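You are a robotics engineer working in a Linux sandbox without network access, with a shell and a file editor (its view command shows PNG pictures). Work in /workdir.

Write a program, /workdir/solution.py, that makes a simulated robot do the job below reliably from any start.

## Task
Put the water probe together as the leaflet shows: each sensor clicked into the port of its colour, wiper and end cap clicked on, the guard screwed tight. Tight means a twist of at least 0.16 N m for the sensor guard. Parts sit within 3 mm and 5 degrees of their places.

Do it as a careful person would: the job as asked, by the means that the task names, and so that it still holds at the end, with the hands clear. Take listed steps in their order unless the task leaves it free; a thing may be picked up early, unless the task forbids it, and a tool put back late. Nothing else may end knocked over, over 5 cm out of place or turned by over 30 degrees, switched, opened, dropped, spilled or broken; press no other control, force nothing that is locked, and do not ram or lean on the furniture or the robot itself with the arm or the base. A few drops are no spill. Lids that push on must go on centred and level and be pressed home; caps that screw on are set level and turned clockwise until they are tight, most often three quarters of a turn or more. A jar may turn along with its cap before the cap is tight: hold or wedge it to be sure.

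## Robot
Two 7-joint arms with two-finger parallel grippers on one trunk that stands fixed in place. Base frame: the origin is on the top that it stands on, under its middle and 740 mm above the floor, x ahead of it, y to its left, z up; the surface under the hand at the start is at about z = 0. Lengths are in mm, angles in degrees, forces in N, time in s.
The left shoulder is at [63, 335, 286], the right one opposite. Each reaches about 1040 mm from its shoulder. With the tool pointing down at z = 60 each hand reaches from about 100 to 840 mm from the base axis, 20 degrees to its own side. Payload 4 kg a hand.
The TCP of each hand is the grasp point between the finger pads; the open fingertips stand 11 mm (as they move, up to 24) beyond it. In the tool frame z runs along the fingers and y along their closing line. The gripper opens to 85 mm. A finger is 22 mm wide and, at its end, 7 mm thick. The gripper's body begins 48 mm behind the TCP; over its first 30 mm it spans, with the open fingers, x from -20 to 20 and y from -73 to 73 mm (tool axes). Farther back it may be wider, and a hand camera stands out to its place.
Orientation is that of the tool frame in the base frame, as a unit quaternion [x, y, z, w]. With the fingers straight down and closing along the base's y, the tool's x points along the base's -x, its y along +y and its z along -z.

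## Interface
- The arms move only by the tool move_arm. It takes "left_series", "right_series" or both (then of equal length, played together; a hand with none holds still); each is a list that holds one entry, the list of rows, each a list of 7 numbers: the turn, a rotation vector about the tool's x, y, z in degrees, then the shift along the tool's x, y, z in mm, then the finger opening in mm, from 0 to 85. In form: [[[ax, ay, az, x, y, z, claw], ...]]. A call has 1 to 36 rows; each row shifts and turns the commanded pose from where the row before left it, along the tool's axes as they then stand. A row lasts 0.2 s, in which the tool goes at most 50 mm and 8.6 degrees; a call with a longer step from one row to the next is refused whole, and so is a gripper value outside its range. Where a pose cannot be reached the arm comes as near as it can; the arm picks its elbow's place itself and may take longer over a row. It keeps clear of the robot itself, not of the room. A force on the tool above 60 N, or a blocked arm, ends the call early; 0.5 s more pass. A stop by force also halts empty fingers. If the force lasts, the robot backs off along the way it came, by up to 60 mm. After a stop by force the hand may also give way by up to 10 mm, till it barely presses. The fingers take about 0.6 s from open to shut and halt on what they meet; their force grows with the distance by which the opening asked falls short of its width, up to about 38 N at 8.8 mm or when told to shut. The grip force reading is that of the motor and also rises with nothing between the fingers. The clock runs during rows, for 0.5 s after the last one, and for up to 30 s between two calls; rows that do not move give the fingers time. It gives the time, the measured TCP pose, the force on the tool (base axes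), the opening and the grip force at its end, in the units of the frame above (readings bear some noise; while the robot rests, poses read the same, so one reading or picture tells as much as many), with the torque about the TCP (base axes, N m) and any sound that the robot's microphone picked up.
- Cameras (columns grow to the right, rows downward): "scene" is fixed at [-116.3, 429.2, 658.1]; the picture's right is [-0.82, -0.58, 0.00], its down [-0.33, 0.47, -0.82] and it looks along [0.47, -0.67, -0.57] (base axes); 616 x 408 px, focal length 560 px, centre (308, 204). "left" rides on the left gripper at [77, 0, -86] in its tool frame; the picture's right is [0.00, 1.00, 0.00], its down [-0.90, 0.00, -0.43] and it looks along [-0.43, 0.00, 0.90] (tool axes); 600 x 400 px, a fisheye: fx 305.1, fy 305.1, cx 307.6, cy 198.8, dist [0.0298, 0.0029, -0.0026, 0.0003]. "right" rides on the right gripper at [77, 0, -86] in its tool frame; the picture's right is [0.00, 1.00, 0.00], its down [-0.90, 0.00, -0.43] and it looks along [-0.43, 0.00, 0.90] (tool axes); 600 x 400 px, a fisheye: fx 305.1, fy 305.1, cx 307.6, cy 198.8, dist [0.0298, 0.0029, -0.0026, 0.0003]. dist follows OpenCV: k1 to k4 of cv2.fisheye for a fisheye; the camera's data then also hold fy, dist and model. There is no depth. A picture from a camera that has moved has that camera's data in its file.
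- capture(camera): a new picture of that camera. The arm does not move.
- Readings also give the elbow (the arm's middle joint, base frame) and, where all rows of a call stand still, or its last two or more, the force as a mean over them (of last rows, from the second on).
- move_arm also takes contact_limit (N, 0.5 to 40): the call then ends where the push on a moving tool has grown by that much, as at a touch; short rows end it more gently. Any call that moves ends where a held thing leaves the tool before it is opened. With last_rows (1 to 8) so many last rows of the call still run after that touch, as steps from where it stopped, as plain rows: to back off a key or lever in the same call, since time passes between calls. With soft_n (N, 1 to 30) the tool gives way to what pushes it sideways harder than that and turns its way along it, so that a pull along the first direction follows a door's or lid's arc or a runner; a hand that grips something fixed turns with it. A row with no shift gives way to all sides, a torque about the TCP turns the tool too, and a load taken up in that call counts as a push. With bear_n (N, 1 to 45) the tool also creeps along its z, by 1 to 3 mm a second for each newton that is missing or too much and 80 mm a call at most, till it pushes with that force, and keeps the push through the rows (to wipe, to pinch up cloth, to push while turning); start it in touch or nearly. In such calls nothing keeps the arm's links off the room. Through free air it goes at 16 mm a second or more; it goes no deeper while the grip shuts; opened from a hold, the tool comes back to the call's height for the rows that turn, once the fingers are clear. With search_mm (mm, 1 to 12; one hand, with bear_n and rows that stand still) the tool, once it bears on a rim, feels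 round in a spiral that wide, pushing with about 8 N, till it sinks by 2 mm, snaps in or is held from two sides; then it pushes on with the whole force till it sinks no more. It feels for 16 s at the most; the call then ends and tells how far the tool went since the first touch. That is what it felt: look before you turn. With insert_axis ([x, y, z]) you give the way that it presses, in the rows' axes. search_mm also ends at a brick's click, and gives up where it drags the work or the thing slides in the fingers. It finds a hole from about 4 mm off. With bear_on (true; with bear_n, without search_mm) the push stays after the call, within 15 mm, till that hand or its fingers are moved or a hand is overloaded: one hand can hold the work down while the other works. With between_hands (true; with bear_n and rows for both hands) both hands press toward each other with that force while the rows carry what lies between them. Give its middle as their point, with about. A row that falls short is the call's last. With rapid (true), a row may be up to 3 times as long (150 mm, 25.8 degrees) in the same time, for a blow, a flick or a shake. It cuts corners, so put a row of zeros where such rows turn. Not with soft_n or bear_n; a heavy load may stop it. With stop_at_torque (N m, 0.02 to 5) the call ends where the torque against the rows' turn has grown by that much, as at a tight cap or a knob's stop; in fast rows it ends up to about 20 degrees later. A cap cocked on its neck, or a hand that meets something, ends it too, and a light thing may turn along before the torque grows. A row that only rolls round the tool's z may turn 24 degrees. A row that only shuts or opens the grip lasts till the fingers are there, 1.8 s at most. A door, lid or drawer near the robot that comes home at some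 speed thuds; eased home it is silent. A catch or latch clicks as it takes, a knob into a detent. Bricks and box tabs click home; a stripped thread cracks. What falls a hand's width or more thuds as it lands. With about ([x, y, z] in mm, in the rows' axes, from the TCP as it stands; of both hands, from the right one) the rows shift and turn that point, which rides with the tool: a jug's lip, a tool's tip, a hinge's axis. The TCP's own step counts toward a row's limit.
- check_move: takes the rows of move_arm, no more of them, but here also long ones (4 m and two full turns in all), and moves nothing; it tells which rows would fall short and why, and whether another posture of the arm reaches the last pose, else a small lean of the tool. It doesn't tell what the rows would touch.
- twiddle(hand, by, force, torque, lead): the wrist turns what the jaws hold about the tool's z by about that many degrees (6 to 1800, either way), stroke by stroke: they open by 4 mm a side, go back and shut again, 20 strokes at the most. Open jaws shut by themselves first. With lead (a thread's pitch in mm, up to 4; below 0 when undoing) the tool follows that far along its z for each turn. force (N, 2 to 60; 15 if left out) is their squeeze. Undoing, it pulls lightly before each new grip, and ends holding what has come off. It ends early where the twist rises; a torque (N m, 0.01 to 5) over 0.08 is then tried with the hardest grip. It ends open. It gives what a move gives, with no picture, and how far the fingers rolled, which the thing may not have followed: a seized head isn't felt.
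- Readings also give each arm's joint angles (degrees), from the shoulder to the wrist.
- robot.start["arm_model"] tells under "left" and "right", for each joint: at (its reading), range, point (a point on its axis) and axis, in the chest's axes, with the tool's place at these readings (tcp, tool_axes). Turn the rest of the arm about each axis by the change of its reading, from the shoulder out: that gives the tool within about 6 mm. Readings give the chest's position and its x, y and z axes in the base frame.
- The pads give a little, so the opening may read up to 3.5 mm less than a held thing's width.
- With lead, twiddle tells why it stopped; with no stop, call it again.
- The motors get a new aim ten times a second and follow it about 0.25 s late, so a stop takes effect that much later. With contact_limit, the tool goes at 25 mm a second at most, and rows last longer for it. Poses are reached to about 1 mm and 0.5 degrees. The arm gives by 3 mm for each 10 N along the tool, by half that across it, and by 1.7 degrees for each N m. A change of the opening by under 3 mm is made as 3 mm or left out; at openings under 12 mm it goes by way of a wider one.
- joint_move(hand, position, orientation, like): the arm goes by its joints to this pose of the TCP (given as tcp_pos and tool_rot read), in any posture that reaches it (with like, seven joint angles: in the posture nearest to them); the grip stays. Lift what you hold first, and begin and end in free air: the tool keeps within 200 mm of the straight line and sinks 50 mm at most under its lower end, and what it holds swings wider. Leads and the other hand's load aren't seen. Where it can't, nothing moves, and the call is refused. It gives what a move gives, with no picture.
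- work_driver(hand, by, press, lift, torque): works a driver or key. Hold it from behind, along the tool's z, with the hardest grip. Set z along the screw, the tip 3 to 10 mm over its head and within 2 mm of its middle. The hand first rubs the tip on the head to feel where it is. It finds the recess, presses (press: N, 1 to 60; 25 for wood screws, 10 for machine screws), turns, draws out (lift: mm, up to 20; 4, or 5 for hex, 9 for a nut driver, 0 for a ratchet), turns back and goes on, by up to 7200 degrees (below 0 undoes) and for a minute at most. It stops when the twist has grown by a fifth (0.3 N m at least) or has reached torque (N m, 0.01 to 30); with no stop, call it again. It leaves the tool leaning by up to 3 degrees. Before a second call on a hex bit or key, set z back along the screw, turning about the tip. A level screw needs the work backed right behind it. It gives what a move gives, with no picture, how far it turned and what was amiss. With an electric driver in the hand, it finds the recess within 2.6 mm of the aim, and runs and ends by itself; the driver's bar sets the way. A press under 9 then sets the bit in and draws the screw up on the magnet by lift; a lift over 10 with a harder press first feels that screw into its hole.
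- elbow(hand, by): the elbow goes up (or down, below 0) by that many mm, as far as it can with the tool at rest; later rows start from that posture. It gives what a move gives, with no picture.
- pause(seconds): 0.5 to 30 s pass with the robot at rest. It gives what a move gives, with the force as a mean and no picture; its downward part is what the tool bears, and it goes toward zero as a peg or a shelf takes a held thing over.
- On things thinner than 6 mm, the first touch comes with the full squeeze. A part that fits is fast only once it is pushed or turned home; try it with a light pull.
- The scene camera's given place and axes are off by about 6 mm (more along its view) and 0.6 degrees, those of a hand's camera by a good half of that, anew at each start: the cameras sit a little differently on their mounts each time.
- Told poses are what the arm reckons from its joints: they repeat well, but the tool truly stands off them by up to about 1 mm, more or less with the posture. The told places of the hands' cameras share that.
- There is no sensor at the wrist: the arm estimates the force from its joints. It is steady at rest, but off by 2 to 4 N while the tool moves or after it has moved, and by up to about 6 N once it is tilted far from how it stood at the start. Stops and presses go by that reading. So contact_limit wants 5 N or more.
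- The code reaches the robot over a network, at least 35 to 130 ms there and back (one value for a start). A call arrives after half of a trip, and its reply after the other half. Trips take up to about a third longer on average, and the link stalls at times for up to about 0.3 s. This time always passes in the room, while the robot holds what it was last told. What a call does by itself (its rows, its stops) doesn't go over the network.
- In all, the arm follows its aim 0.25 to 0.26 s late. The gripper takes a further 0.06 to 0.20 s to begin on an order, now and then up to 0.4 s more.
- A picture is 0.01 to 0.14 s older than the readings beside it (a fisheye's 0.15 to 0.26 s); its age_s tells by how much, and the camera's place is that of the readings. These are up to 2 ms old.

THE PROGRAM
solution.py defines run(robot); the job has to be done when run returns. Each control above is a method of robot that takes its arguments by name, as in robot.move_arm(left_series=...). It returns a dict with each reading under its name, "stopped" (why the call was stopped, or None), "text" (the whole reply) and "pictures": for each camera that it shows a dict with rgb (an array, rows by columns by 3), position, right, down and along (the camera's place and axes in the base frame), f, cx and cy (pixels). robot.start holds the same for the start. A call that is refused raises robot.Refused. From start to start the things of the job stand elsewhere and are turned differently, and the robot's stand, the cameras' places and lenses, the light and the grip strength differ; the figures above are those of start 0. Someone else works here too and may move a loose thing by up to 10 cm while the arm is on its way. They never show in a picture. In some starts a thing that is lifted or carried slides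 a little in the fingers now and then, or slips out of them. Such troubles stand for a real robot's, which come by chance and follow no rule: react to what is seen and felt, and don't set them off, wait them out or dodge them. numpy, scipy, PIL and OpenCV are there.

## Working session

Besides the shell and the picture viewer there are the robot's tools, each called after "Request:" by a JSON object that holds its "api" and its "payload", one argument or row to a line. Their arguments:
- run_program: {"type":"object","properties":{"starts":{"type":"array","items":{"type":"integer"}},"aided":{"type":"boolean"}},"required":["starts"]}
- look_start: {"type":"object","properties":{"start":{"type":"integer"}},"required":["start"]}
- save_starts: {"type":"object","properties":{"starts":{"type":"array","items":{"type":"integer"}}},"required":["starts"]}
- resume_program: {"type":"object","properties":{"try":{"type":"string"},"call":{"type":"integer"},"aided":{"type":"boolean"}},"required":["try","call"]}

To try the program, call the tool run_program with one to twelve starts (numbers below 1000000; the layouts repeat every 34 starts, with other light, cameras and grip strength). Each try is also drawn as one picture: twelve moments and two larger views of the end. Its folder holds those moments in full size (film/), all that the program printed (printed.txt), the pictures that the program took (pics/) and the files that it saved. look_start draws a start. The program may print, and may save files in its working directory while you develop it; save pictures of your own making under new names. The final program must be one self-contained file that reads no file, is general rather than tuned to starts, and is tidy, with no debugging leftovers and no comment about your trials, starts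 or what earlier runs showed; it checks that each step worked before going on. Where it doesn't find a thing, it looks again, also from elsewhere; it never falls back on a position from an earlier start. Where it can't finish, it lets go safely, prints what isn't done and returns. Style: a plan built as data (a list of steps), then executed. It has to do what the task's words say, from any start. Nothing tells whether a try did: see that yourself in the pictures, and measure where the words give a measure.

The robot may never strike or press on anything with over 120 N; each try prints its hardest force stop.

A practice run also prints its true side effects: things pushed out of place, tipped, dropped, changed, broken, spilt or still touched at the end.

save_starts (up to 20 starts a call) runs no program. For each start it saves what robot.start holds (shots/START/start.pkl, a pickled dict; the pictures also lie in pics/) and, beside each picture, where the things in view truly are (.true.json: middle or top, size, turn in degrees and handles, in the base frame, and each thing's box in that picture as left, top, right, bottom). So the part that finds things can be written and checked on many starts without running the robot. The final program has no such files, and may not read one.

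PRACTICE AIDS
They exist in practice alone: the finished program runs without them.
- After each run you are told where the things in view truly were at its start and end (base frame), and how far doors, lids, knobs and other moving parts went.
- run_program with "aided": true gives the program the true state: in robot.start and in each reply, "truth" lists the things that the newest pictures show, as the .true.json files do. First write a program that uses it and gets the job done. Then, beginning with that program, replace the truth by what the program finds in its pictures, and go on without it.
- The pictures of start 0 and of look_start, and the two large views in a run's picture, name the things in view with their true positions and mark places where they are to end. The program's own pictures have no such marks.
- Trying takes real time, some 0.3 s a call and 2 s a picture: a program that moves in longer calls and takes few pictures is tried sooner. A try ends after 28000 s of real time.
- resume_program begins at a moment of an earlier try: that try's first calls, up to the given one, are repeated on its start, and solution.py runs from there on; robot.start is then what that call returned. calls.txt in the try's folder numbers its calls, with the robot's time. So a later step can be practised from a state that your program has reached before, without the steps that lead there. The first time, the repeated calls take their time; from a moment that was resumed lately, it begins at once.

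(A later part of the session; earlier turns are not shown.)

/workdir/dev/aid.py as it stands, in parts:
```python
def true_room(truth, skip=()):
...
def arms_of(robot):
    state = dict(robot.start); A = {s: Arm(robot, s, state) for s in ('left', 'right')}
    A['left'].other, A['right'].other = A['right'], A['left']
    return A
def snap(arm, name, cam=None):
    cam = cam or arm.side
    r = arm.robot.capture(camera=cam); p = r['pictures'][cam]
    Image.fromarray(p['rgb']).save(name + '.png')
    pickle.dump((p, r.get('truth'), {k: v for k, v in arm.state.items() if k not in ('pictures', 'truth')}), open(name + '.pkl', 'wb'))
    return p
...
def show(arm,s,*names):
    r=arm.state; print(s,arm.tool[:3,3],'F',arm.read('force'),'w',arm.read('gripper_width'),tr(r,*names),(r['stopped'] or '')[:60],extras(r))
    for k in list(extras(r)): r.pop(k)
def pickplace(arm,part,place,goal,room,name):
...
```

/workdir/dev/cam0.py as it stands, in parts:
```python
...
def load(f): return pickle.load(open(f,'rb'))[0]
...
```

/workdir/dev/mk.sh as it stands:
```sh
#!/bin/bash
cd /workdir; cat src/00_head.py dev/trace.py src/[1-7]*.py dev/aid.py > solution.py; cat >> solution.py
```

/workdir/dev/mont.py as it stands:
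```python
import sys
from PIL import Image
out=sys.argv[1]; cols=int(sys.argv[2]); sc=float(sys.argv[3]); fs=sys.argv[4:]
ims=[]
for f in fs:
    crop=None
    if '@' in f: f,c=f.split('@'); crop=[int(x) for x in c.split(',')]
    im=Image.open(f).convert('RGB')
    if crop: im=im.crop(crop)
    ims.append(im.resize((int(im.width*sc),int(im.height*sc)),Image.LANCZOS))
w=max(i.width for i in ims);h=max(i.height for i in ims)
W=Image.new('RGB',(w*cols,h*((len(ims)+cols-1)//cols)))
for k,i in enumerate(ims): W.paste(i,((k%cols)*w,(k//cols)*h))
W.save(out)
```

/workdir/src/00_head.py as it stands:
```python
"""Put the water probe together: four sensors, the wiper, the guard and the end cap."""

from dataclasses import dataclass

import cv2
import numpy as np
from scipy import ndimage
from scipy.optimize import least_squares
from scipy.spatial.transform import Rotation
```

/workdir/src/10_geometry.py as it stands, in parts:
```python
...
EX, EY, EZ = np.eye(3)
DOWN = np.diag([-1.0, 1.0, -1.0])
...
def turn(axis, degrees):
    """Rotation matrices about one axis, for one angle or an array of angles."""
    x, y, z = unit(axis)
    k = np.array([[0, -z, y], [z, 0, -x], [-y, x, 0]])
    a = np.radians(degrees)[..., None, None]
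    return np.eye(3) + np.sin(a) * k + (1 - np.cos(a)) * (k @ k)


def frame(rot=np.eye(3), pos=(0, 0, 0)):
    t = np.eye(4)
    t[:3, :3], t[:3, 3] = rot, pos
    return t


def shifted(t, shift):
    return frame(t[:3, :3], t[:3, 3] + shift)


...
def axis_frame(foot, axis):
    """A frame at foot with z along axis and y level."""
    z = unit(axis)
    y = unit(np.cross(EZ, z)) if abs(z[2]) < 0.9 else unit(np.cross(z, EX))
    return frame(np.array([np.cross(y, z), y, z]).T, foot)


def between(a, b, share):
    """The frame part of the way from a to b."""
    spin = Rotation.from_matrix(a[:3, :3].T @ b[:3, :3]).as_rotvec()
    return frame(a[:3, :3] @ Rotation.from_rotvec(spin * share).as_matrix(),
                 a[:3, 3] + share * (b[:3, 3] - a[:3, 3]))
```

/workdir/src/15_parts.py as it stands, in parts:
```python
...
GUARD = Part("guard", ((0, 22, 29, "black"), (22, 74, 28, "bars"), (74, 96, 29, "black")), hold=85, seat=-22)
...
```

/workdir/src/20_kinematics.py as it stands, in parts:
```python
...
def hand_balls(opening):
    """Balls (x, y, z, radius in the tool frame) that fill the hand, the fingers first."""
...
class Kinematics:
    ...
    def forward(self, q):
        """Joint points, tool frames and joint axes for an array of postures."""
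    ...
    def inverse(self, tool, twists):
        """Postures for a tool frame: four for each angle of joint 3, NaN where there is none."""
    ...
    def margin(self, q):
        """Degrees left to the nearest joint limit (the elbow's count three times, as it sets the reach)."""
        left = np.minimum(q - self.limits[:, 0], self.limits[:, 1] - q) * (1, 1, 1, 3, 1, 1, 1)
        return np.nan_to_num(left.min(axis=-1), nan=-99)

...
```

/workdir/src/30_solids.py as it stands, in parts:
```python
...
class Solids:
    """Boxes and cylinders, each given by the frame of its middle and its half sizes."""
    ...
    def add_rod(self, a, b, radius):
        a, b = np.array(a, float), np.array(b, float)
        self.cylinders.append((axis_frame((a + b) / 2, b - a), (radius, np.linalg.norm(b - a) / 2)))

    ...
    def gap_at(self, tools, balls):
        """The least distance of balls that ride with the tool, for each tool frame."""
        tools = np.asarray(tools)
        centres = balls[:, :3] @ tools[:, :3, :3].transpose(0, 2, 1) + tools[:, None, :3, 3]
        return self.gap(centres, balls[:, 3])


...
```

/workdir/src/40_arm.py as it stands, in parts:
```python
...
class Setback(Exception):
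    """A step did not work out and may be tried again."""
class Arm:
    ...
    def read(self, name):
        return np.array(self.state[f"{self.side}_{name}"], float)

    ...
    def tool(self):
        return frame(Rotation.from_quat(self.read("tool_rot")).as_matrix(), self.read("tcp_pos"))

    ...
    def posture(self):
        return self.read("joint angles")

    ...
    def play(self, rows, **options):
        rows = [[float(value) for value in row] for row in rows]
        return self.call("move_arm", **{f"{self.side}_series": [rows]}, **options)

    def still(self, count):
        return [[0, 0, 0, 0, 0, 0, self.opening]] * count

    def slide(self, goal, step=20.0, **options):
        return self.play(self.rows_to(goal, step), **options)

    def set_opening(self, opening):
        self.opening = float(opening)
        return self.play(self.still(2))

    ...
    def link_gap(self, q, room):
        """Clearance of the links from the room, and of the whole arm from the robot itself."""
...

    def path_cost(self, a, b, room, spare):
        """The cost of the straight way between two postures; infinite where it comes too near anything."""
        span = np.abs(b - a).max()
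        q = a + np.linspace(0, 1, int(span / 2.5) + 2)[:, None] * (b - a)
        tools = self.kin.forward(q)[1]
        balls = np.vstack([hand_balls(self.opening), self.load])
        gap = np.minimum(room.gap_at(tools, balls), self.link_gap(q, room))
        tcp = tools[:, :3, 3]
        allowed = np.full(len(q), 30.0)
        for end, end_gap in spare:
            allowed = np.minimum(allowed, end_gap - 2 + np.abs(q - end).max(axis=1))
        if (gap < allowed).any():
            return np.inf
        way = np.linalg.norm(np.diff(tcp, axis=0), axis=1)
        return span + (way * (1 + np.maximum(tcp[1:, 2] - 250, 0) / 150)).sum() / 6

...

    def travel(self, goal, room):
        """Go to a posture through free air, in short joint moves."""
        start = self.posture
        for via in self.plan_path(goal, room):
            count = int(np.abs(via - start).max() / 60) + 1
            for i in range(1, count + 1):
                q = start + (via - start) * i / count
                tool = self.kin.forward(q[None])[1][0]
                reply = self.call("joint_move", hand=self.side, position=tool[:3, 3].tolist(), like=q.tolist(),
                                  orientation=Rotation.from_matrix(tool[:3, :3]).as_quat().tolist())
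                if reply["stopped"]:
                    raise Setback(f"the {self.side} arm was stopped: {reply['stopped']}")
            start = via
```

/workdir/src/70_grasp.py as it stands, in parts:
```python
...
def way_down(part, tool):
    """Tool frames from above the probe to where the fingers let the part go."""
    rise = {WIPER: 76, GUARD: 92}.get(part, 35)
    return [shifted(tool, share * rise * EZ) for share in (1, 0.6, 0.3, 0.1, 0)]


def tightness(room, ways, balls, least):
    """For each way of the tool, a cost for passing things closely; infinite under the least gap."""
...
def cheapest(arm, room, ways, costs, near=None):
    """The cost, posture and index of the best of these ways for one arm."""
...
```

Request:
{"api": "resume_program", "payload": {
  "try": "runs/012_start0",
  "call": 164,
  "aided": true
}}

```text
start 0: the program ran to its end; ended at 264 s after 9 calls; force stops 0; side effects: wp wiper is still touched; picture: runs/014_start0/film.png
truly, at the start (base frame, mm): blue sensor middle [212.0, -20.0, 40.0], turned -90.0 degrees; red sensor middle [212.0, -110.0, 43.0], turned -90.0 degrees; yellow sensor middle [212.0, -65.0, 44.0], turned -90.0 degrees; green sensor middle [212.0, 25.0, 44.0], turned -90.0 degrees; wiper middle [254.0, 17.0, 16.0], turned -178.0 degrees; sensor guard middle [221.0, -260.0, 37.0], turned 149.0 degrees; end cap middle [334.0, -281.0, 17.0], turned 177.0 degrees; water probe leaflet middle [498.0, -81.0, 143.0], turned -89.0 degrees; probe body middle [272.0, -170.0, 46.0], turned -90.0 degrees; grey work board middle [287.0, -170.0, 11.0], turned -90.0 degrees
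truly, at the end (base frame, mm): blue sensor middle [284.0, -158.0, 101.0], turned 34.0 degrees; red sensor middle [284.0, -183.0, 104.0], turned -89.0 degrees; yellow sensor middle [259.0, -158.0, 105.0], turned -136.0 degrees; green sensor middle [259.0, -183.0, 105.0], turned -90.0 degrees; wiper middle [271.0, -173.0, 125.0], turned 86.0 degrees; sensor guard middle [222.0, -260.0, 37.0], turned 149.0 degrees; end cap middle [334.0, -281.0, 17.0], turned 177.0 degrees; probe body middle [272.0, -171.0, 45.0], turned -90.0 degrees; grey work board middle [287.0, -170.0, 11.0], turned -90.0 degrees; water probe leaflet middle [498.0, -81.0, 143.0], turned -89.0 degrees
start [ 275.1 -155.   171.9] F [0.6 0.8 6.6] w 21.4 [('wiper', [271.0, -172.0, 125.0], 86.0, 3)]  {}
step0 [ 275.1 -155.2  171.9] F [0.4 1.1 8.1] w 21.4 [('wiper', [271.0, -172.0, 125.0], 86.0, 3)]  {}
    mean [0.36, 1.05, 7.9] [0.35, -0.03, -0.27]
step1 [ 275.1 -155.4  172. ] F [-0.4  0.2 10.6] w 21.4 [('wiper', [271.0, -173.0, 125.0], 86.0, 2)]  {}
    mean [-0.48, 0.24, 10.61] [0.42, 0.0, -0.13]
step2 [ 275.2 -155.1  171.9] F [ 0.3  0.2 12.8] w 21.4 [('wiper', [271.0, -173.0, 125.0], 86.0, 3)]  {}
    mean [0.3, 0.11, 12.74] [0.26, 0.06, -0.22]
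step3 [ 275.  -155.1  171.9] F [ 0.7  0.8 14.6] w 21.4 [('wiper', [271.0, -173.0, 125.0], 86.0, 3)]  {}
    mean [0.8, 0.73, 14.63] [0.28, 0.05, -0.18]
step4 [ 275.3 -154.9  171.9] F [ 0.2  0.3 15.7] w 21.4 [('wiper', [271.0, -172.0, 125.0], 86.0, 3)]  {}
    mean [0.13, 0.28, 15.68] [0.16, 0.15, -0.22]
step5 [ 275.5 -155.5  171.8] F [ 0.5  0.  19.6] w 21.4 [('wiper', [271.0, -173.0, 125.0], 86.0, 2)]  {}
    mean [0.55, 0.02, 19.33] [0.23, 0.16, -0.39]
step6 [ 275.6 -155.7  171.7] F [ 0.2  0.1 21.2] w 21.4 [('wiper', [271.0, -173.0, 125.0], 86.0, 2)]  {}
    mean [0.18, 0.04, 21.22] [0.2, 0.2, -0.39]
step7 [ 275.5 -155.8  171.6] F [ 1.1 -0.8 23.3] w 21.4 [('wiper', [271.0, -173.0, 125.0], 86.0, 2)]  {}
    mean [0.85, -0.72, 23.13] [0.26, 0.17, -0.42]
time_s: 264.3
left_tcp_pos: [275.5, -155.8, 171.6]
left_tool_rot: [0.646, 0.49, -0.462, 0.36]
left_force: [1.1, -0.8, 23.3]
left_mean force: [0.85, -0.72, 23.13]
left_wrist_torque: [0.26, 0.17, -0.42]
left_gripper_width: 21.4
left_grip_force: 37.6
left_joint angles: [47.8, 46.9, 18.2, 125.1, -108.0, 81.1, -12.9]
left_elbow: [272.0, 105.1, 572.3]
right_tcp_pos: [329.7, -479.5, 329.9]
right_tool_rot: [-0.382, 0.924, -0.002, 0.002]
right_force: [0.7, 2.4, 1.7]
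right_mean force: [0.67, 2.34, 1.66]
right_wrist_torque: [-0.25, -0.04, -0.02]
right_gripper_width: 85.1
right_grip_force: 0.0
right_joint angles: [40.4, -3.9, 67.0, 103.8, 3.6, 77.4, -109.3]
right_elbow: [48.9, -351.9, 706.0]
left joints allow a turn about the tool's z of: [200.0, -170.0]
chest position: [0.1, -0.1, 285.8]
chest axes: [[1.0, 0.0, 0.0002], [0.0, 1.0, -0.0001], [-0.0002, 0.0001, 1.0]]
```

```bash
cd /workdir && dev/mk.sh <<'E'
def run(robot):
    A=arms_of(robot); L=A['left']; R=A['right']; L.opening=0.
    show(L,'start','wiper'); snap(L,'miss')
    d=L.tool[:3,:3].T@(-EZ)
    r=L.play(L.still(4),bear_n=10,search_mm=5,insert_axis=d.tolist()); print(r['text'][-400:]); show(L,'search','wiper','body')
    snap(L,'in')
E
```

```text
(no output)
```

Request:
{"api": "resume_program", "payload": {
  "try": "runs/012_start0",
  "call": 164,
  "aided": true
}}

```text
start 0: the program ran to its end; ended at 270 s after 3 calls; force stops 0; side effects: wp wiper is still touched; picture: runs/015_start0/film.png
truly, at the start (base frame, mm): blue sensor middle [212.0, -20.0, 40.0], turned -90.0 degrees; red sensor middle [212.0, -110.0, 43.0], turned -90.0 degrees; yellow sensor middle [212.0, -65.0, 44.0], turned -90.0 degrees; green sensor middle [212.0, 25.0, 44.0], turned -90.0 degrees; wiper middle [254.0, 17.0, 16.0], turned -178.0 degrees; sensor guard middle [221.0, -260.0, 37.0], turned 149.0 degrees; end cap middle [334.0, -281.0, 17.0], turned 177.0 degrees; water probe leaflet middle [498.0, -81.0, 143.0], turned -89.0 degrees; probe body middle [272.0, -170.0, 46.0], turned -90.0 degrees; grey work board middle [287.0, -170.0, 11.0], turned -90.0 degrees
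truly, at the end (base frame, mm): blue sensor middle [285.0, -158.0, 101.0], turned 33.0 degrees; red sensor middle [285.0, -183.0, 104.0], turned -89.0 degrees; yellow sensor middle [260.0, -158.0, 105.0], turned -136.0 degrees; green sensor middle [260.0, -183.0, 105.0], turned -90.0 degrees; wiper middle [268.0, -173.0, 125.0], turned 88.0 degrees; sensor guard middle [222.0, -260.0, 37.0], turned 149.0 degrees; end cap middle [334.0, -281.0, 17.0], turned 177.0 degrees; probe body middle [272.0, -171.0, 46.0], turned -90.0 degrees; grey work board middle [287.0, -170.0, 11.0], turned -90.0 degrees; water probe leaflet middle [498.0, -81.0, 143.0], turned -89.0 degrees
start [ 275.1 -155.   171.9] F [0.6 0.8 6.6] w 21.4 [('wiper', [271.0, -172.0, 125.0], 86.0, 3)]  {}
[-0.23, -0.01, -0.03]
right_gripper_width: 85.1
right_grip_force: 0.1
right_joint angles: [40.4, -3.9, 67.0, 103.8, 3.6, 77.4, -109.3]
right_elbow: [48.9, -351.9, 706.0]
left joints allow a turn about the tool's z of: [200.0, -160.0]
the left tool went since the first touch: [-1.6, -4.9, -3.2]
chest position: [0.1, -0.1, 285.8]
chest axes: [[1.0, 0.0, 0.0001], [0.0, 1.0, 0.0], [-0.0001, 0.0, 1.0]]
search [ 273.6 -159.7  168.7] F [ 1.7 -2.8  9.3] w 21.4 [('wiper', [268.0, -173.0, 125.0], 88.0, 5), ('probe bo', [272.0, -171.0, 46.0], -90.0, 0)]  {'the left tool went since the first touch': [-1.6, -4.9, -3.2]}
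```

```bash
cd /workdir && python dev/mont.py /tmp/m.png 3 2.5 runs/012_start0/wiper_low.png@190,0,430,280 runs/015_start0/{miss,in}.png@190,0,430,280; python - <<'E'
import pickle
for f in ['runs/012_start0/wiper_low.pkl','runs/015_start0/miss.pkl']:
    p,t,s=pickle.load(open(f,'rb')); print({k:v for k,v in p.items() if k!='rgb'}); print([(x['name'],x['centre'],x['tilt'],x['yaw']) for x in t])
E
```

```text
{'position': array([302.1, -50.6, 125.4]), 'right': array([ 0.9676, -0.2523,  0.0061]), 'down': array([0.0186, 0.0952, 0.9952]), 'along': array([-0.2516, -0.963 ,  0.0968]), 'f': 305.1, 'cx': 307.6, 'cy': 198.8, 'fy': 305.1, 'dist': array([ 0.0298,  0.0029, -0.0026,  0.0003]), 'model': 'fisheye', 'age_s': 0.25}
[('blue sensor', [284.0, -158.0, 101.0], 0, 34.0), ('red sensor', [284.0, -183.0, 104.0], 0, -89.0), ('yellow sensor', [259.0, -158.0, 105.0], 0, -136.0), ('green sensor', [259.0, -183.0, 105.0], 0, -90.0), ('wiper', [271.0, -170.0, 122.0], 0, 86.0), ('sensor guard', [222.0, -260.0, 37.0], 90, 149.0), ('end cap', [334.0, -281.0, 17.0], 0, 177.0), ('probe body', [272.0, -171.0, 46.0], 0, -90.0), ('grey work board', [287.0, -170.0, 11.0], 0, -90.0), ('water probe leaflet', [498.0, -81.0, 143.0], 0, -89.0)]
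{'position': array([302.3, -51.5, 128.2]), 'right': array([ 0.9659, -0.2588,  0.0056]), 'down': array([0.0207, 0.0988, 0.9949]), 'along': array([-0.2581, -0.9608,  0.1007]), 'f': 305.1, 'cx': 307.6, 'cy': 198.8, 'fy': 305.1, 'dist': array([ 0.0298,  0.0029, -0.0026,  0.0003]), 'model': 'fisheye', 'age_s': 0.248}
[('blue sensor', [284.0, -158.0, 101.0], 0, 34.0), ('red sensor', [284.0, -183.0, 104.0], 0, -89.0), ('yellow sensor', [259.0, -158.0, 105.0], 0, -136.0), ('green sensor', [259.0, -183.0, 105.0], 0, -90.0), ('wiper', [271.0, -172.0, 125.0], 3, 86.0), ('sensor guard', [222.0, -260.0, 37.0], 90, 149.0), ('end cap', [334.0, -281.0, 17.0], 0, 177.0), ('probe body', [272.0, -171.0, 46.0], 0, -90.0), ('grey work board', [287.0, -170.0, 11.0], 0, -90.0), ('water probe leaflet', [498.0, -81.0, 143.0], 0, -89.0)]
```

View /tmp/m.png

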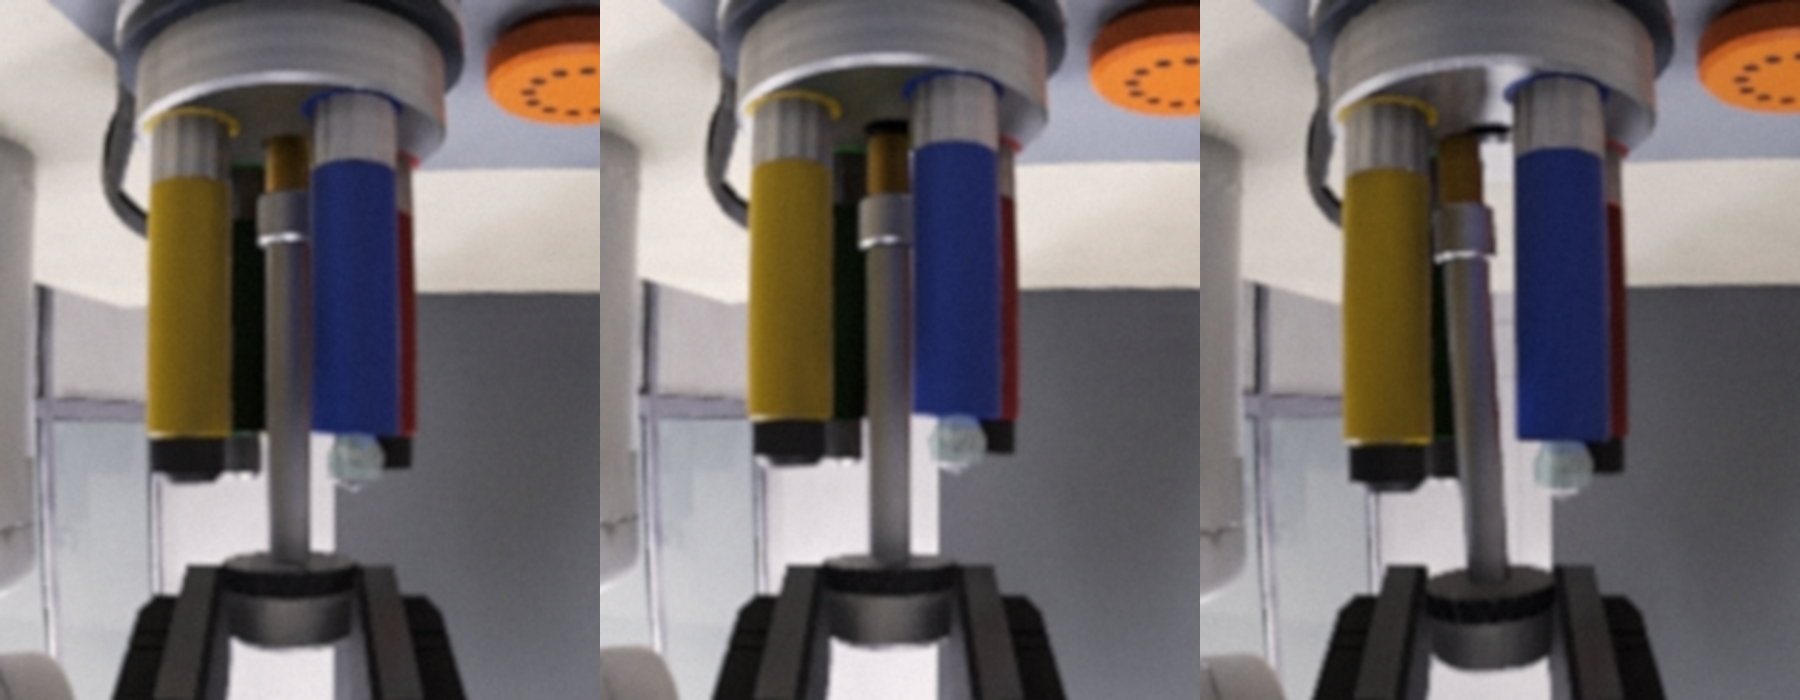

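```bash
cd /workdir && dev/mk.sh <<'E'
def run(robot):
    A=arms_of(robot); L=A['left']; R=A['right']; L.opening=0.
    show(L,'start','wiper')
    def mv(d,n=1,**k):
        return L.play([[0,0,0,*(L.tool[:3,:3].T@np.array(d,float)/n),L.opening]]*n,**k)
    for k in range(4):
        mv((0,0,5)); mv((0.2,1.5,0)); show(L,'hop','wiper'); z0=L.tool[2,3]
        r=mv((0,0,163.5-z0),6,contact_limit=5); show(L,'down','wiper')
        if L.tool[2,3]<167: break
    else: return
    snap(L,'in')
    L.set_opening(30); show(L,'open','wiper')
    L.slide(shifted(L.tool,-40*L.tool[:3,2]+15*EZ)); show(L,'back','wiper'); snap(L,'wiper_free')
    import json
    T=json.load(open('/workdir/shots/0/pics/000_scene.true.json'))['things']
    T=[t for t in T if 'sensor' not in t['name'] or 'guard' in t['name']]
    room=true_room(T,skip=('wiper',)); room.add_rod((272,-170,83),(272,-170,139),24.5)
    r2=room+Solids(); r2.add_rod((272,-170,83),(272,-170,156),11)
    ways=[[frame(turn(EZ,y)@DOWN,np.array([271,-170,156.])+(24+h)*EZ) for h in (35,0)] for y in range(0,360,15)]
    c,q,i=cheapest(L,room,ways,tightness(room,ways,hand_balls(0),1)); L.set_opening(0); L.travel(q,r2)
    L.slide(shifted(ways[i][1],-4*EZ),step=4,contact_limit=6); show(L,'touch','wiper')
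    for n in (18,27,36,45):
        r=L.play(L.still(8),bear_n=n); show(L,f'bear{n}','wiper')
        if 'heard' in r: break
    L.play([[0,0,0,0,0,-15,0]]*4); show(L,'up','wiper'); snap(L,'done')
E
```

```text
(no output)
```

Request:
{"api": "resume_program", "payload": {
  "try": "runs/012_start0",
  "call": 164,
  "aided": true
}}

```text
start 0: the program ran to its end; ended at 277 s after 16 calls; force stops 0; side effects: none; picture: runs/016_start0/film.png
truly, at the start (base frame, mm): blue sensor middle [212.0, -20.0, 40.0], turned -90.0 degrees; red sensor middle [212.0, -110.0, 43.0], turned -90.0 degrees; yellow sensor middle [212.0, -65.0, 44.0], turned -90.0 degrees; green sensor middle [212.0, 25.0, 44.0], turned -90.0 degrees; wiper middle [254.0, 17.0, 16.0], turned -178.0 degrees; sensor guard middle [221.0, -260.0, 37.0], turned 149.0 degrees; end cap middle [334.0, -281.0, 17.0], turned 177.0 degrees; water probe leaflet middle [498.0, -81.0, 143.0], turned -89.0 degrees; probe body middle [272.0, -170.0, 46.0], turned -90.0 degrees; grey work board middle [287.0, -170.0, 11.0], turned -90.0 degrees
truly, at the end (base frame, mm): blue sensor middle [284.0, -158.0, 101.0], turned 33.0 degrees; red sensor middle [284.0, -183.0, 104.0], turned -89.0 degrees; yellow sensor middle [259.0, -158.0, 105.0], turned -136.0 degrees; green sensor middle [259.0, -183.0, 105.0], turned -90.0 degrees; wiper middle [272.0, -171.0, 113.0], turned 86.0 degrees; sensor guard middle [222.0, -260.0, 37.0], turned 149.0 degrees; end cap middle [334.0, -281.0, 17.0], turned 177.0 degrees; probe body middle [272.0, -171.0, 46.0], turned -90.0 degrees; grey work board middle [287.0, -170.0, 11.0], turned -90.0 degrees; water probe leaflet middle [498.0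, -81.0, 143.0], turned -89.0 degrees
start [ 275.1 -155.   171.9] F [0.6 0.8 6.6] w 21.4 [('wiper', [271.0, -172.0, 125.0], 86.0, 3)]  {}
hop [ 275.3 -152.7  173.5] F [ 1.  -0.5  0.4] w 21.4 [('wiper', [271.0, -170.0, 126.0], 86.0, 3)]  {}
down [ 275.5 -153.2  163.4] F [ 0.9 -1.6  3.8] w 21.4 [('wiper', [271.0, -170.0, 117.0], 86.0, 1)]  {}
open [ 275.5 -153.2  163.4] F [ 0.5 -1.8  3.9] w 30.4 [('wiper', [272.0, -170.0, 114.0], 85.0, 0)]  {}
back [ 284.4 -116.8  192.2] F [ 0.7 -2.3  1.8] w 30.4 [('wiper', [272.0, -170.0, 114.0], 85.0, 0)]  {}
touch [ 272.1 -169.4  180.1] F [ 0.5 -0.2  1.7] w 0.0 [('wiper', [272.0, -171.0, 114.0], 85.0, 0)] stopped in row 10 (left hand): the force on the tool changed {}
bear18 [ 271.3 -170.8  180. ] F [-2.1  1.9 17.3] w 0.0 [('wiper', [272.0, -171.0, 114.0], 86.0, 1)]  {}
bear27 [ 272.1 -171.4  179.9] F [-1.8  2.7 27.2] w 0.0 [('wiper', [272.0, -172.0, 114.0], 86.0, 2)]  {}
bear36 [ 272.1 -171.1  179. ] F [-3.6  4.9 35.3] w 0.0 [('wiper', [272.0, -171.0, 113.0], 86.0, 1)]  {'heard': 'snap'}
up [ 271.6 -169.1  219.1] F [ 0.  -0.6 -0.4] w 0.0 [('wiper', [272.0, -171.0, 113.0], 86.0, 0)]  {}
```

```bash
cd /workdir && tail -2 runs/016_start0/calls.txt; cat >> dev/aid.py <<'E'
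def room0(skip=()):
    import json
    T=json.load(open('/workdir/shots/0/pics/000_scene.true.json'))['things']
    T=[t for t in T if 'sensor' not in t['name'] or 'guard' in t['name']]
    room=true_room(T,skip=('wiper',)+skip); room.add_rod((272,-170,83),(272,-170,139),24.5); room.add_rod((272,-170,83),(272,-170,156),11)
    return room
def mv(L,d,n=1,**k):
    return L.play([[0,0,0,*(L.tool[:3,:3].T@np.array(d,float)/n),L.opening]]*n,**k)
E
dev/mk.sh <<'E'
def run(robot):
    A=arms_of(robot); L=A['left']; R=A['right']; L.opening=0.
    room=room0(('guard',))
    ax=turn(EZ,238.5)@EX
    place=axis_frame(np.array([221.5,-260,37])-48*ax,ax)
    goal=frame(pos=(271.5,-170,83-22))
    way=pickplace(L,GUARD,place,goal,room,'guard')
    snap(L,'guard_hover_scene','scene')
    L.slide(way[2],step=5,contact_limit=6); show(L,'mid','guard'); snap(L,'guard_mid')
    L.slide(way[-1],step=3,contact_limit=6); show(L,'low','guard'); snap(L,'guard_low')
E
```

```text
179 277.1 s move_arm
180 277.2 s capture
```

Request:
{"api": "resume_program", "payload": {
  "try": "runs/016_start0",
  "call": 180,
  "aided": true
}}

```text
start 0: the program crashed; ended at 295 s after 10 calls; force stops 0; side effects: wp guard is still touched; picture: runs/017_start0/film.png
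truly, at the start (base frame, mm): blue sensor middle [212.0, -20.0, 40.0], turned -90.0 degrees; red sensor middle [212.0, -110.0, 43.0], turned -90.0 degrees; yellow sensor middle [212.0, -65.0, 44.0], turned -90.0 degrees; green sensor middle [212.0, 25.0, 44.0], turned -90.0 degrees; wiper middle [254.0, 17.0, 16.0], turned -178.0 degrees; sensor guard middle [221.0, -260.0, 37.0], turned 149.0 degrees; end cap middle [334.0, -281.0, 17.0], turned 177.0 degrees; water probe leaflet middle [498.0, -81.0, 143.0], turned -89.0 degrees; probe body middle [272.0, -170.0, 46.0], turned -90.0 degrees; grey work board middle [287.0, -170.0, 11.0], turned -90.0 degrees
truly, at the end (base frame, mm): blue sensor middle [284.0, -158.0, 101.0], turned 33.0 degrees; red sensor middle [284.0, -183.0, 104.0], turned -89.0 degrees; yellow sensor middle [259.0, -158.0, 105.0], turned -136.0 degrees; green sensor middle [259.0, -183.0, 105.0], turned -90.0 degrees; wiper middle [272.0, -171.0, 113.0], turned 86.0 degrees; sensor guard middle [222.0, -260.0, 97.0], turned 151.0 degrees; end cap middle [334.0, -281.0, 17.0], turned 177.0 degrees; probe body middle [272.0, -171.0, 46.0], turned -90.0 degrees; grey work board middle [287.0, -170.0, 11.0], turned -90.0 degrees; water probe leaflet middle [498.0, -81.0, 143.0], turned -89.0 degrees
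grip 103 lean 90.0 hold in tool [ 4.  -0.   9.2] cpu 1.219342165
gripped [ 200.4 -294.7   47.2] F [ 1.1 -0.9  4.1] w 57.8 [('sensor g', [222.0, -260.0, 37.0], 150.0, 90)]  {}
lifted [ 201.  -294.   106.6] F [-0.3  0.1  0.1] w 57.8 [('sensor g', [223.0, -260.0, 97.0], 151.0, 90)]  {}
Traceback (most recent call last):
  File "solution.py", line 760, in run
    way=pickplace(L,GUARD,place,goal,room,'guard')
  File "solution.py", line 735, in pickplace
    c,q,i=cheapest(arm,room,ways,costs); arm.travel(q,room); snap(arm,name+'_hover'); show(arm,'hover',name)
                                         ~~~~~~~~~~^^^^^^^^
  File "solution.py", line 470, in travel
    for via in self.plan_path(goal, room):
               ~~~~~~~~~~~~~~^^^^^^^^^^^^
  File "solution.py", line 455, in plan_path
    raise Setback(f"the {self.side} arm finds no free way")
<run_path>.Setback: the left arm finds no free way
```

```bash
cd /workdir && python - <<'E'
s=open('src/40_arm.py').read()
a=s.index("    def path_cost(self")
b=s.index("    def travel(self")
new='''    def clearance(self, q, room):
        """The least gap of the arm, the hand and its load, and the tool's place, for each posture."""
        tools = self.kin.forward(q)[1]
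        balls = np.vstack([hand_balls(self.opening), self.load])
        return np.minimum(room.gap_at(tools, balls), self.link_gap(q, room)), tools[:, :3, 3]

    def path_cost(self, a, b, room, spare):
        """The cost of the straight way between two postures; infinite where it comes too near anything."""
        span = np.abs(b - a).max()
        q = a + np.linspace(0, 1, int(span / 2.5) + 2)[:, None] * (b - a)
        gap, tcp = self.clearance(q, room)
        if (gap < spare(q)).any():
            return np.inf
        way = np.linalg.norm(np.diff(tcp, axis=0), axis=1)
        return span / 2 + (way * self.height_cost(tcp[1:, 2])).sum()

    def height_cost(self, z):
        """The cost of a millimetre of way: a load is carried low."""
        return (1 + np.maximum(z - 180, 0) / (60 if len(self.load) else 400)) / 5

    def waypoints(self, ends, spread, random):
        """Postures over the straight way between two others, and some scattered about it."""
        tools = self.kin.forward(ends)[1]
        found = []
        for share in (0, 0.2, 0.4, 0.6, 0.8, 1):
            middle = ends[0] + share * (ends[1] - ends[0])
            turned = self.kin.forward(middle[None])[1][0]
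            for rise in (15, 40, 80, 140):
                straight = shifted(between(*tools, share), rise * EZ)
                for tool in (straight, frame(turned[:3, :3], straight[:3, 3]))[:1 + (0 < share < 1)]:
                    q = self.kin.inverse(tool, self.TWISTS)
                    away = np.where(self.kin.margin(q) > 5, np.abs(q - middle).sum(axis=1), np.inf)
                    found += [q[np.argmin(away)]] if away.min() < np.inf else []
        scattered = ends[0] + random.uniform(0, 1, (900, 1)) * (ends[1] - ends[0])
        scattered += random.normal(0, spread, (900, 7)) * random.uniform(0.3, 1, (900, 1))
        scattered = scattered[self.kin.margin(scattered) > 6]
        tcp = self.kin.forward(scattered)[1][:, :3, 3]
        detour = np.linalg.norm(tcp[:, None] - tools[:, :3, 3], axis=-1).sum(axis=1)
        return np.vstack([*found, scattered[np.argsort(detour)[:350]]])

    def plan_path(self, goal, room):
        """Postures from the present one to goal with free straight ways between them."""
        ends = np.array([self.posture, goal])
        end_gaps = self.clearance(ends, room)[0]

        def spare(q):
            return np.minimum((end_gaps - 2 + np.abs(q[:, None] - ends).max(axis=2) * 0.6).min(axis=1), 24)

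        direct = self.path_cost(*ends, room, spare)
        if direct < 150:
            return [goal]
        random = np.random.default_rng(0)
        for spread in (20, 45, 75, 110):
            nodes = self.waypoints(ends, spread, random)
            nodes = np.vstack([ends, nodes[self.clearance(nodes, room)[0] > spare(nodes) + 4]])
            cost, path = self.search(nodes, room, spare)
            if min(cost, direct) < np.inf:
                return path if cost < direct else [goal]
        raise Setback(f"the {self.side} arm finds no free way")

    def search(self, nodes, room, spare):
        """The cheapest way from the first node to the second; ways are checked only as they are needed."""
        tcp = self.kin.forward(nodes)[1][:, :3, 3]
        span = np.abs(nodes[:, None] - nodes).max(axis=2)
        costs = span / 2 + np.linalg.norm(tcp[:, None] - tcp, axis=2) * self.height_cost((tcp[:, None, 2] + tcp[:, 2]) / 2)
        costs = 1.25 * costs + 8
        near = np.argsort(np.argsort(costs, axis=1), axis=1) < 14
        costs[~(near | near.T)] = np.inf
        checked = set()
        while len(checked) < 350:
            totals, before = dijkstra(csgraph_from_dense(costs, null_value=np.inf), indices=1, return_predecessors=True)
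            if totals[0] == np.inf:
                break
            way = [0]
            while way[-1] != 1:
                way.append(before[way[-1]])
            fresh = [(i, j) for i, j in zip(way, way[1:]) if (i, j) not in checked]
            if not fresh:
                return self.straighten(list(nodes[way]), room, spare)
            for i, j in fresh:
                checked |= {(i, j), (j, i)}
                costs[i, j] = costs[j, i] = self.path_cost(nodes[i], nodes[j], room, spare) + 8
        return np.inf, None

    def straighten(self, path, room, spare):
        """The cost and the postures of the cheapest way that leaves out postures of a path."""
        best = [(0.0, [])]
        for j in range(1, len(path)):
            best.append(min(((best[i][0] + self.path_cost(path[i], path[j], room, spare) + 8, best[i][1] + [path[j]])
                             for i in range(j)), key=lambda way: way[0]))
        return best[-1]

'''
s=s[:a]+new+s[b:]
open('src/40_arm.py','w').write(s)
s=open('src/00_head.py').read()
s=s.replace("from scipy.spatial.transform","from scipy.sparse.csgraph import csgraph_from_dense, dijkstra\nfrom scipy.spatial.transform")
open('src/00_head.py','w').write(s)
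s=open('src/70_grasp.py').read()
s=s.replace("GUARD: 92}","GUARD: 108}")
open('src/70_grasp.py','w').write(s)
E
tail -2 runs/017_start0/calls.txt
dev/mk.sh <<'E'
def run(robot):
    A=arms_of(robot); L=A['left']; R=A['right']; L.opening=0.
    room=room0(('guard',))
    ax=turn(EZ,238.5)@EX
    place=axis_frame(np.array([221.5,-260,37])-48*ax,ax)
    goal=frame(pos=(271.5,-170,83-22))
    t0=time.process_time()
    way=pickplace(L,GUARD,place,goal,room,'guard'); print('cpu',time.process_time()-t0)
    snap(L,'guard_hover_scene','scene')
    L.slide(way[2],step=5,contact_limit=6); show(L,'mid','guard'); snap(L,'guard_mid')
    L.slide(way[-1],step=3,contact_limit=6); show(L,'low','guard'); snap(L,'guard_low')
E
```

```text
189 294.9 s move_arm
190 295.0 s capture
```

Request:
{"api": "resume_program", "payload": {
  "try": "runs/016_start0",
  "call": 180,
  "aided": true
}}

```text
start 0: the program ran to its end; ended at 311 s after 20 calls; force stops 0; side effects: wp guard is still touched; picture: runs/018_start0/film.png
truly, at the start (base frame, mm): blue sensor middle [212.0, -20.0, 40.0], turned -90.0 degrees; red sensor middle [212.0, -110.0, 43.0], turned -90.0 degrees; yellow sensor middle [212.0, -65.0, 44.0], turned -90.0 degrees; green sensor middle [212.0, 25.0, 44.0], turned -90.0 degrees; wiper middle [254.0, 17.0, 16.0], turned -178.0 degrees; sensor guard middle [221.0, -260.0, 37.0], turned 149.0 degrees; end cap middle [334.0, -281.0, 17.0], turned 177.0 degrees; water probe leaflet middle [498.0, -81.0, 143.0], turned -89.0 degrees; probe body middle [272.0, -170.0, 46.0], turned -90.0 degrees; grey work board middle [287.0, -170.0, 11.0], turned -90.0 degrees
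truly, at the end (base frame, mm): blue sensor middle [285.0, -158.0, 101.0], turned 33.0 degrees; red sensor middle [284.0, -183.0, 104.0], turned -89.0 degrees; yellow sensor middle [260.0, -158.0, 105.0], turned -136.0 degrees; green sensor middle [259.0, -183.0, 105.0], turned -90.0 degrees; wiper middle [272.0, -171.0, 113.0], turned 86.0 degrees; sensor guard middle [273.0, -172.0, 132.0], turned 85.0 degrees; end cap middle [334.0, -281.0, 17.0], turned 177.0 degrees; probe body middle [272.0, -171.0, 46.0], turned -90.0 degrees; grey work board middle [287.0, -170.0, 11.0], turned -90.0 degrees; water probe leaflet middle [498.0, -81.0, 143.0], turned -89.0 degrees
grip 103 lean 90.0 hold in tool [ 4.  -0.   9.2] cpu 1.1717898720000002
gripped [ 200.3 -295.6   46.5] F [-0.3  0.2  4.3] w 57.8 [('sensor g', [222.0, -259.0, 37.0], 149.0, 90)]  {}
lifted [ 200.6 -295.4  106.2] F [0.  0.2 1.2] w 57.8 [('sensor g', [223.0, -259.0, 97.0], 151.0, 90)]  {}
hover [ 275.2 -160.9  258. ] F [-1.  -0.9  2.1] w 56.8 [('sensor g', [272.0, -170.0, 216.0], 84.0, 2)]  {}
cpu 2.266705203
mid [ 274.7 -160.9  182.8] F [ 0.  -1.2  2.7] w 56.8 [('sensor g', [272.0, -171.0, 140.0], 85.0, 2)]  {}
low [ 274.8 -161.7  174.1] F [ 1.6 -2.5  2.1] w 56.8 [('sensor g', [273.0, -172.0, 132.0], 85.0, 2)] stopped in row 6 (left hand): the force on the tool changed  {}
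```

```bash
cd /workdir && python dev/mont.py /tmp/m.png 3 1 runs/018_start0/guard_{pre,at,held,hover,low,hover_scene}.png; cat runs/018_start0/log.txt; tail -1 runs/018_start0/calls.txt
```

```text
  #1 280s l move_  p[ 271.4 -169.4  218.6] z[0.0, 0.0, -1.0] F[ 0.  -0.6 -0.4] w82.8 g0.0 q[ 93  42  50  74 -31  78 -14]   
  #2 283s l joint  p[ 214.1 -207.5  195.9] z[-0.06, 0.01, -1.0] F[-0.3  0.3  1.4] w82.8 g0.2 q[ 88  42  31  70 -24  76 -55] dq 2  
  #3 285s l joint  p[ 209.3 -252.6  150.4] z[-0.03, 0.01, -1.0] F[-0.5  0.1  0.7] w82.8 g0.1 q[ 87  49  28  63 -23  74 -89] dq 1  
  #4 288s l joint  p[ 200.2 -294.8  101.4] z[0.0, 0.0, -1.0] F[ 0.9 -0.7  0. ] w82.8 g0.1 q[  87   56   23   56  -21   71 -125] dq 1  
  #5 291s l move_ {'contact_limit': 8} p[ 199.4 -294.7   45.6] z[-0.0, -0.0, -1.0] F[ 1.2 -1.   1.9] w82.8 g0.0 q[  87   60   22   59  -22   64 -124]   
  #6 293s l move_  p[ 200.3 -295.6   46.5] z[0.0, -0.0, -1.0] F[-0.3  0.2  4.3] w57.8 g37.2 q[  86   60   22   59  -22   64 -124]   
  #7 294s l move_  p[ 200.6 -295.4  106.2] z[0.0, 0.0, -1.0] F[0.  0.2 1.2] w57.8 g37.2 q[  86   56   23   56  -20   72 -125]   
  #8 296s l joint  p[ 265.4 -325.   174.2] z[0.08, -0.22, -0.97] F[-0.8  1.4 -0.6] w57.8 g38.0 q[  87   50   33   59  -29   64 -108] dq 1  
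  #9 300s l joint  p[ 282.2 -192.8  267.5] z[-0.42, -0.27, -0.87] F[ 0.1 -0.8 -1. ] w57.8 g37.2 q[ 59  38  14  67 -38  84 -56] dq 2  
  #10 302s l joint  p[ 246.  -176.8  296.1] z[-0.73, -0.51, -0.46] F[ 0.2 -2.6  0.7] w56.8 g35.6 q[ 38  41  -3  82 -58  85 -44] dq 1  
  #11 305s l joint  p[ 275.2 -160.9  258. ] z[-0.26, -0.96, 0.0] F[-1.  -0.9  2.1] w56.8 g36.3 q[  26   48   -9  124 -106   82   -5] dq 1  
  #12 309s l move_ {'contact_limit': 6} p[ 274.7 -160.9  182.8] z[-0.25, -0.97, 0.0] F[ 0.  -1.2  2.7] w56.8 g36.1 q[  27   61   -8  122 -107   84    5]   
  #13 311s l move_ {'contact_limit': 6} p[ 274.8 -161.7  174.1] z[-0.25, -0.97, 0.01] F[ 1.6 -2.5  2.1] w56.8 g36.1 q[  27   62   -8  122 -106   84    6]  stopped in row 6 (left hand): the force on the tool changed by as much as was asked; the commanded pose now lies on the row's line, as far along as the tool got 
200 311.3 s capture
```

View /tmp/m.png

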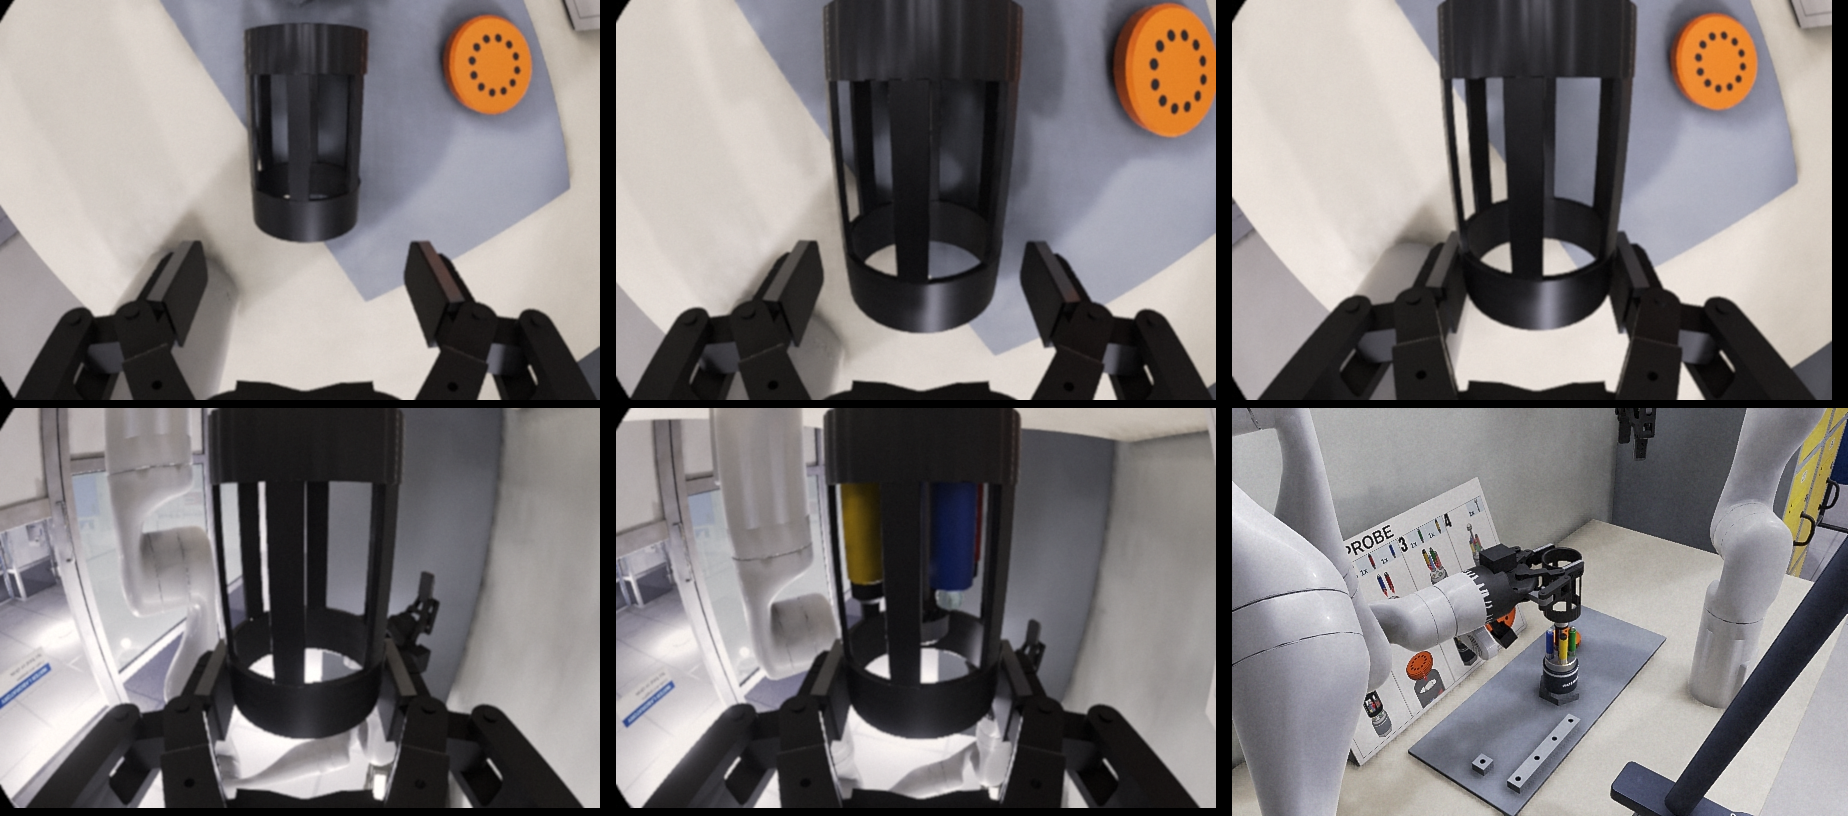

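```bash
cd /workdir && dev/mk.sh <<'E'
def run(robot):
    A=arms_of(robot); L=A['left']; R=A['right']; L.opening=0.
    show(L,'start','guard','body'); snap(L,'start')
    d=L.tool[:3,:3].T@(-EZ)
    r=L.play(L.still(4),bear_n=8,search_mm=4,insert_axis=d.tolist()); show(L,'search','guard','body')
    snap(L,'in'); snap(L,'in_scene','scene')
    L.set_opening(70); show(L,'open','guard','body')
    L.slide(shifted(L.tool,-70*L.tool[:3,2])); show(L,'back','guard'); snap(L,'free'); 
    L.slide(shifted(L.tool,-30*L.tool[:3,2]-40*EZ)); snap(L,'free2');snap(L,'free_scene','scene')
E
```

```text
(no output)
```

Request:
{"api": "resume_program", "payload": {
  "try": "runs/018_start0",
  "call": 200,
  "aided": true
}}

```text
start 0: the program ran to its end; ended at 334 s after 10 calls; force stops 0; side effects: none; picture: runs/019_start0/film.png
truly, at the start (base frame, mm): blue sensor middle [212.0, -20.0, 40.0], turned -90.0 degrees; red sensor middle [212.0, -110.0, 43.0], turned -90.0 degrees; yellow sensor middle [212.0, -65.0, 44.0], turned -90.0 degrees; green sensor middle [212.0, 25.0, 44.0], turned -90.0 degrees; wiper middle [254.0, 17.0, 16.0], turned -178.0 degrees; sensor guard middle [221.0, -260.0, 37.0], turned 149.0 degrees; end cap middle [334.0, -281.0, 17.0], turned 177.0 degrees; water probe leaflet middle [498.0, -81.0, 143.0], turned -89.0 degrees; probe body middle [272.0, -170.0, 46.0], turned -90.0 degrees; grey work board middle [287.0, -170.0, 11.0], turned -90.0 degrees
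truly, at the end (base frame, mm): blue sensor middle [285.0, -158.0, 101.0], turned 34.0 degrees; red sensor middle [285.0, -183.0, 104.0], turned -89.0 degrees; yellow sensor middle [260.0, -158.0, 105.0], turned -136.0 degrees; green sensor middle [260.0, -183.0, 105.0], turned -90.0 degrees; wiper middle [272.0, -170.0, 113.0], turned 86.0 degrees; sensor guard middle [273.0, -177.0, 127.0], turned 85.0 degrees; end cap middle [334.0, -281.0, 17.0], turned 177.0 degrees; probe body middle [272.0, -170.0, 46.0], turned -90.0 degrees; grey work board middle [287.0, -170.0, 11.0], turned -90.0 degrees; water probe leaflet middle [498.0, -81.0, 143.0], turned -89.0 degrees
start [ 274.7 -161.6  172.4] F [ 1.4 -3.8  2.4] w 57.8 [('sensor g', [272.0, -171.0, 130.0], 81.0, 0), ('probe bo', [272.0, -171.0, 46.0], -90.0, 0)]  {}
search [ 275.  -162.5  171.2] F [-0.7 -2.3  9.4] w 57.1 [('sensor g', [272.0, -171.0, 130.0], 83.0, 2), ('probe bo', [272.0, -170.0, 46.0], -90.0, 1)]  {'the left tool went since the first touch': [0.9, -0.8, -1.1]}
open [ 275.  -162.7  171.1] F [-0.9 -1.7  1.4] w 70.0 [('sensor g', [273.0, -177.0, 127.0], 85.0, 7), ('probe bo', [272.0, -170.0, 46.0], -90.0, 0)]  {}
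back [295.7 -94.6 167. ] F [ 0.9 -2.9 -1.4] w 70.0 [('sensor g', [273.0, -177.0, 127.0], 85.0, 7)]  {}
```

```bash
cd /workdir && python dev/mont.py /tmp/m.png 3 1 runs/019_start0/{start,in,in_scene,free,free2,free_scene}.png; cat runs/019_start0/log.txt; tail -1 runs/019_start0/calls.txt
```

```text
  #1 329s l move_ {'bear_n': 8, 'search_mm': 4, 'insert_axis': [0.999967998591938, -0.0010080443539515205, -0.007936349199364756]} p[ 275.  -162.5  171.2] z[-0.27, -0.96, 0.01] F[-0.7 -2.3  9.4] w57.1 g36.5 q[  26   63   -9  120 -105   83    5]   {'the left tool went since the first touch': [0.9, -0.8, -1.1]}
  #2 331s l move_  p[ 275.  -162.7  171.1] z[-0.27, -0.96, 0.01] F[-0.9 -1.7  1.4] w70.0 g0.1 q[  26   63   -9  120 -105   83    5]   
  #3 332s l move_  p[295.7 -94.6 167. ] z[-0.27, -0.96, 0.01] F[ 0.9 -2.9 -1.4] w70.0 g0.1 q[ 18  63  -4 123 -95  87   6]   
  #4 334s l move_  p[303.9 -65.5 126.5] z[-0.27, -0.96, 0.01] F[ 0.9 -2.5 -0.7] w70.0 g0.1 q[ 15  70  -2 120 -90  88  10]   
210 333.9 s capture
```

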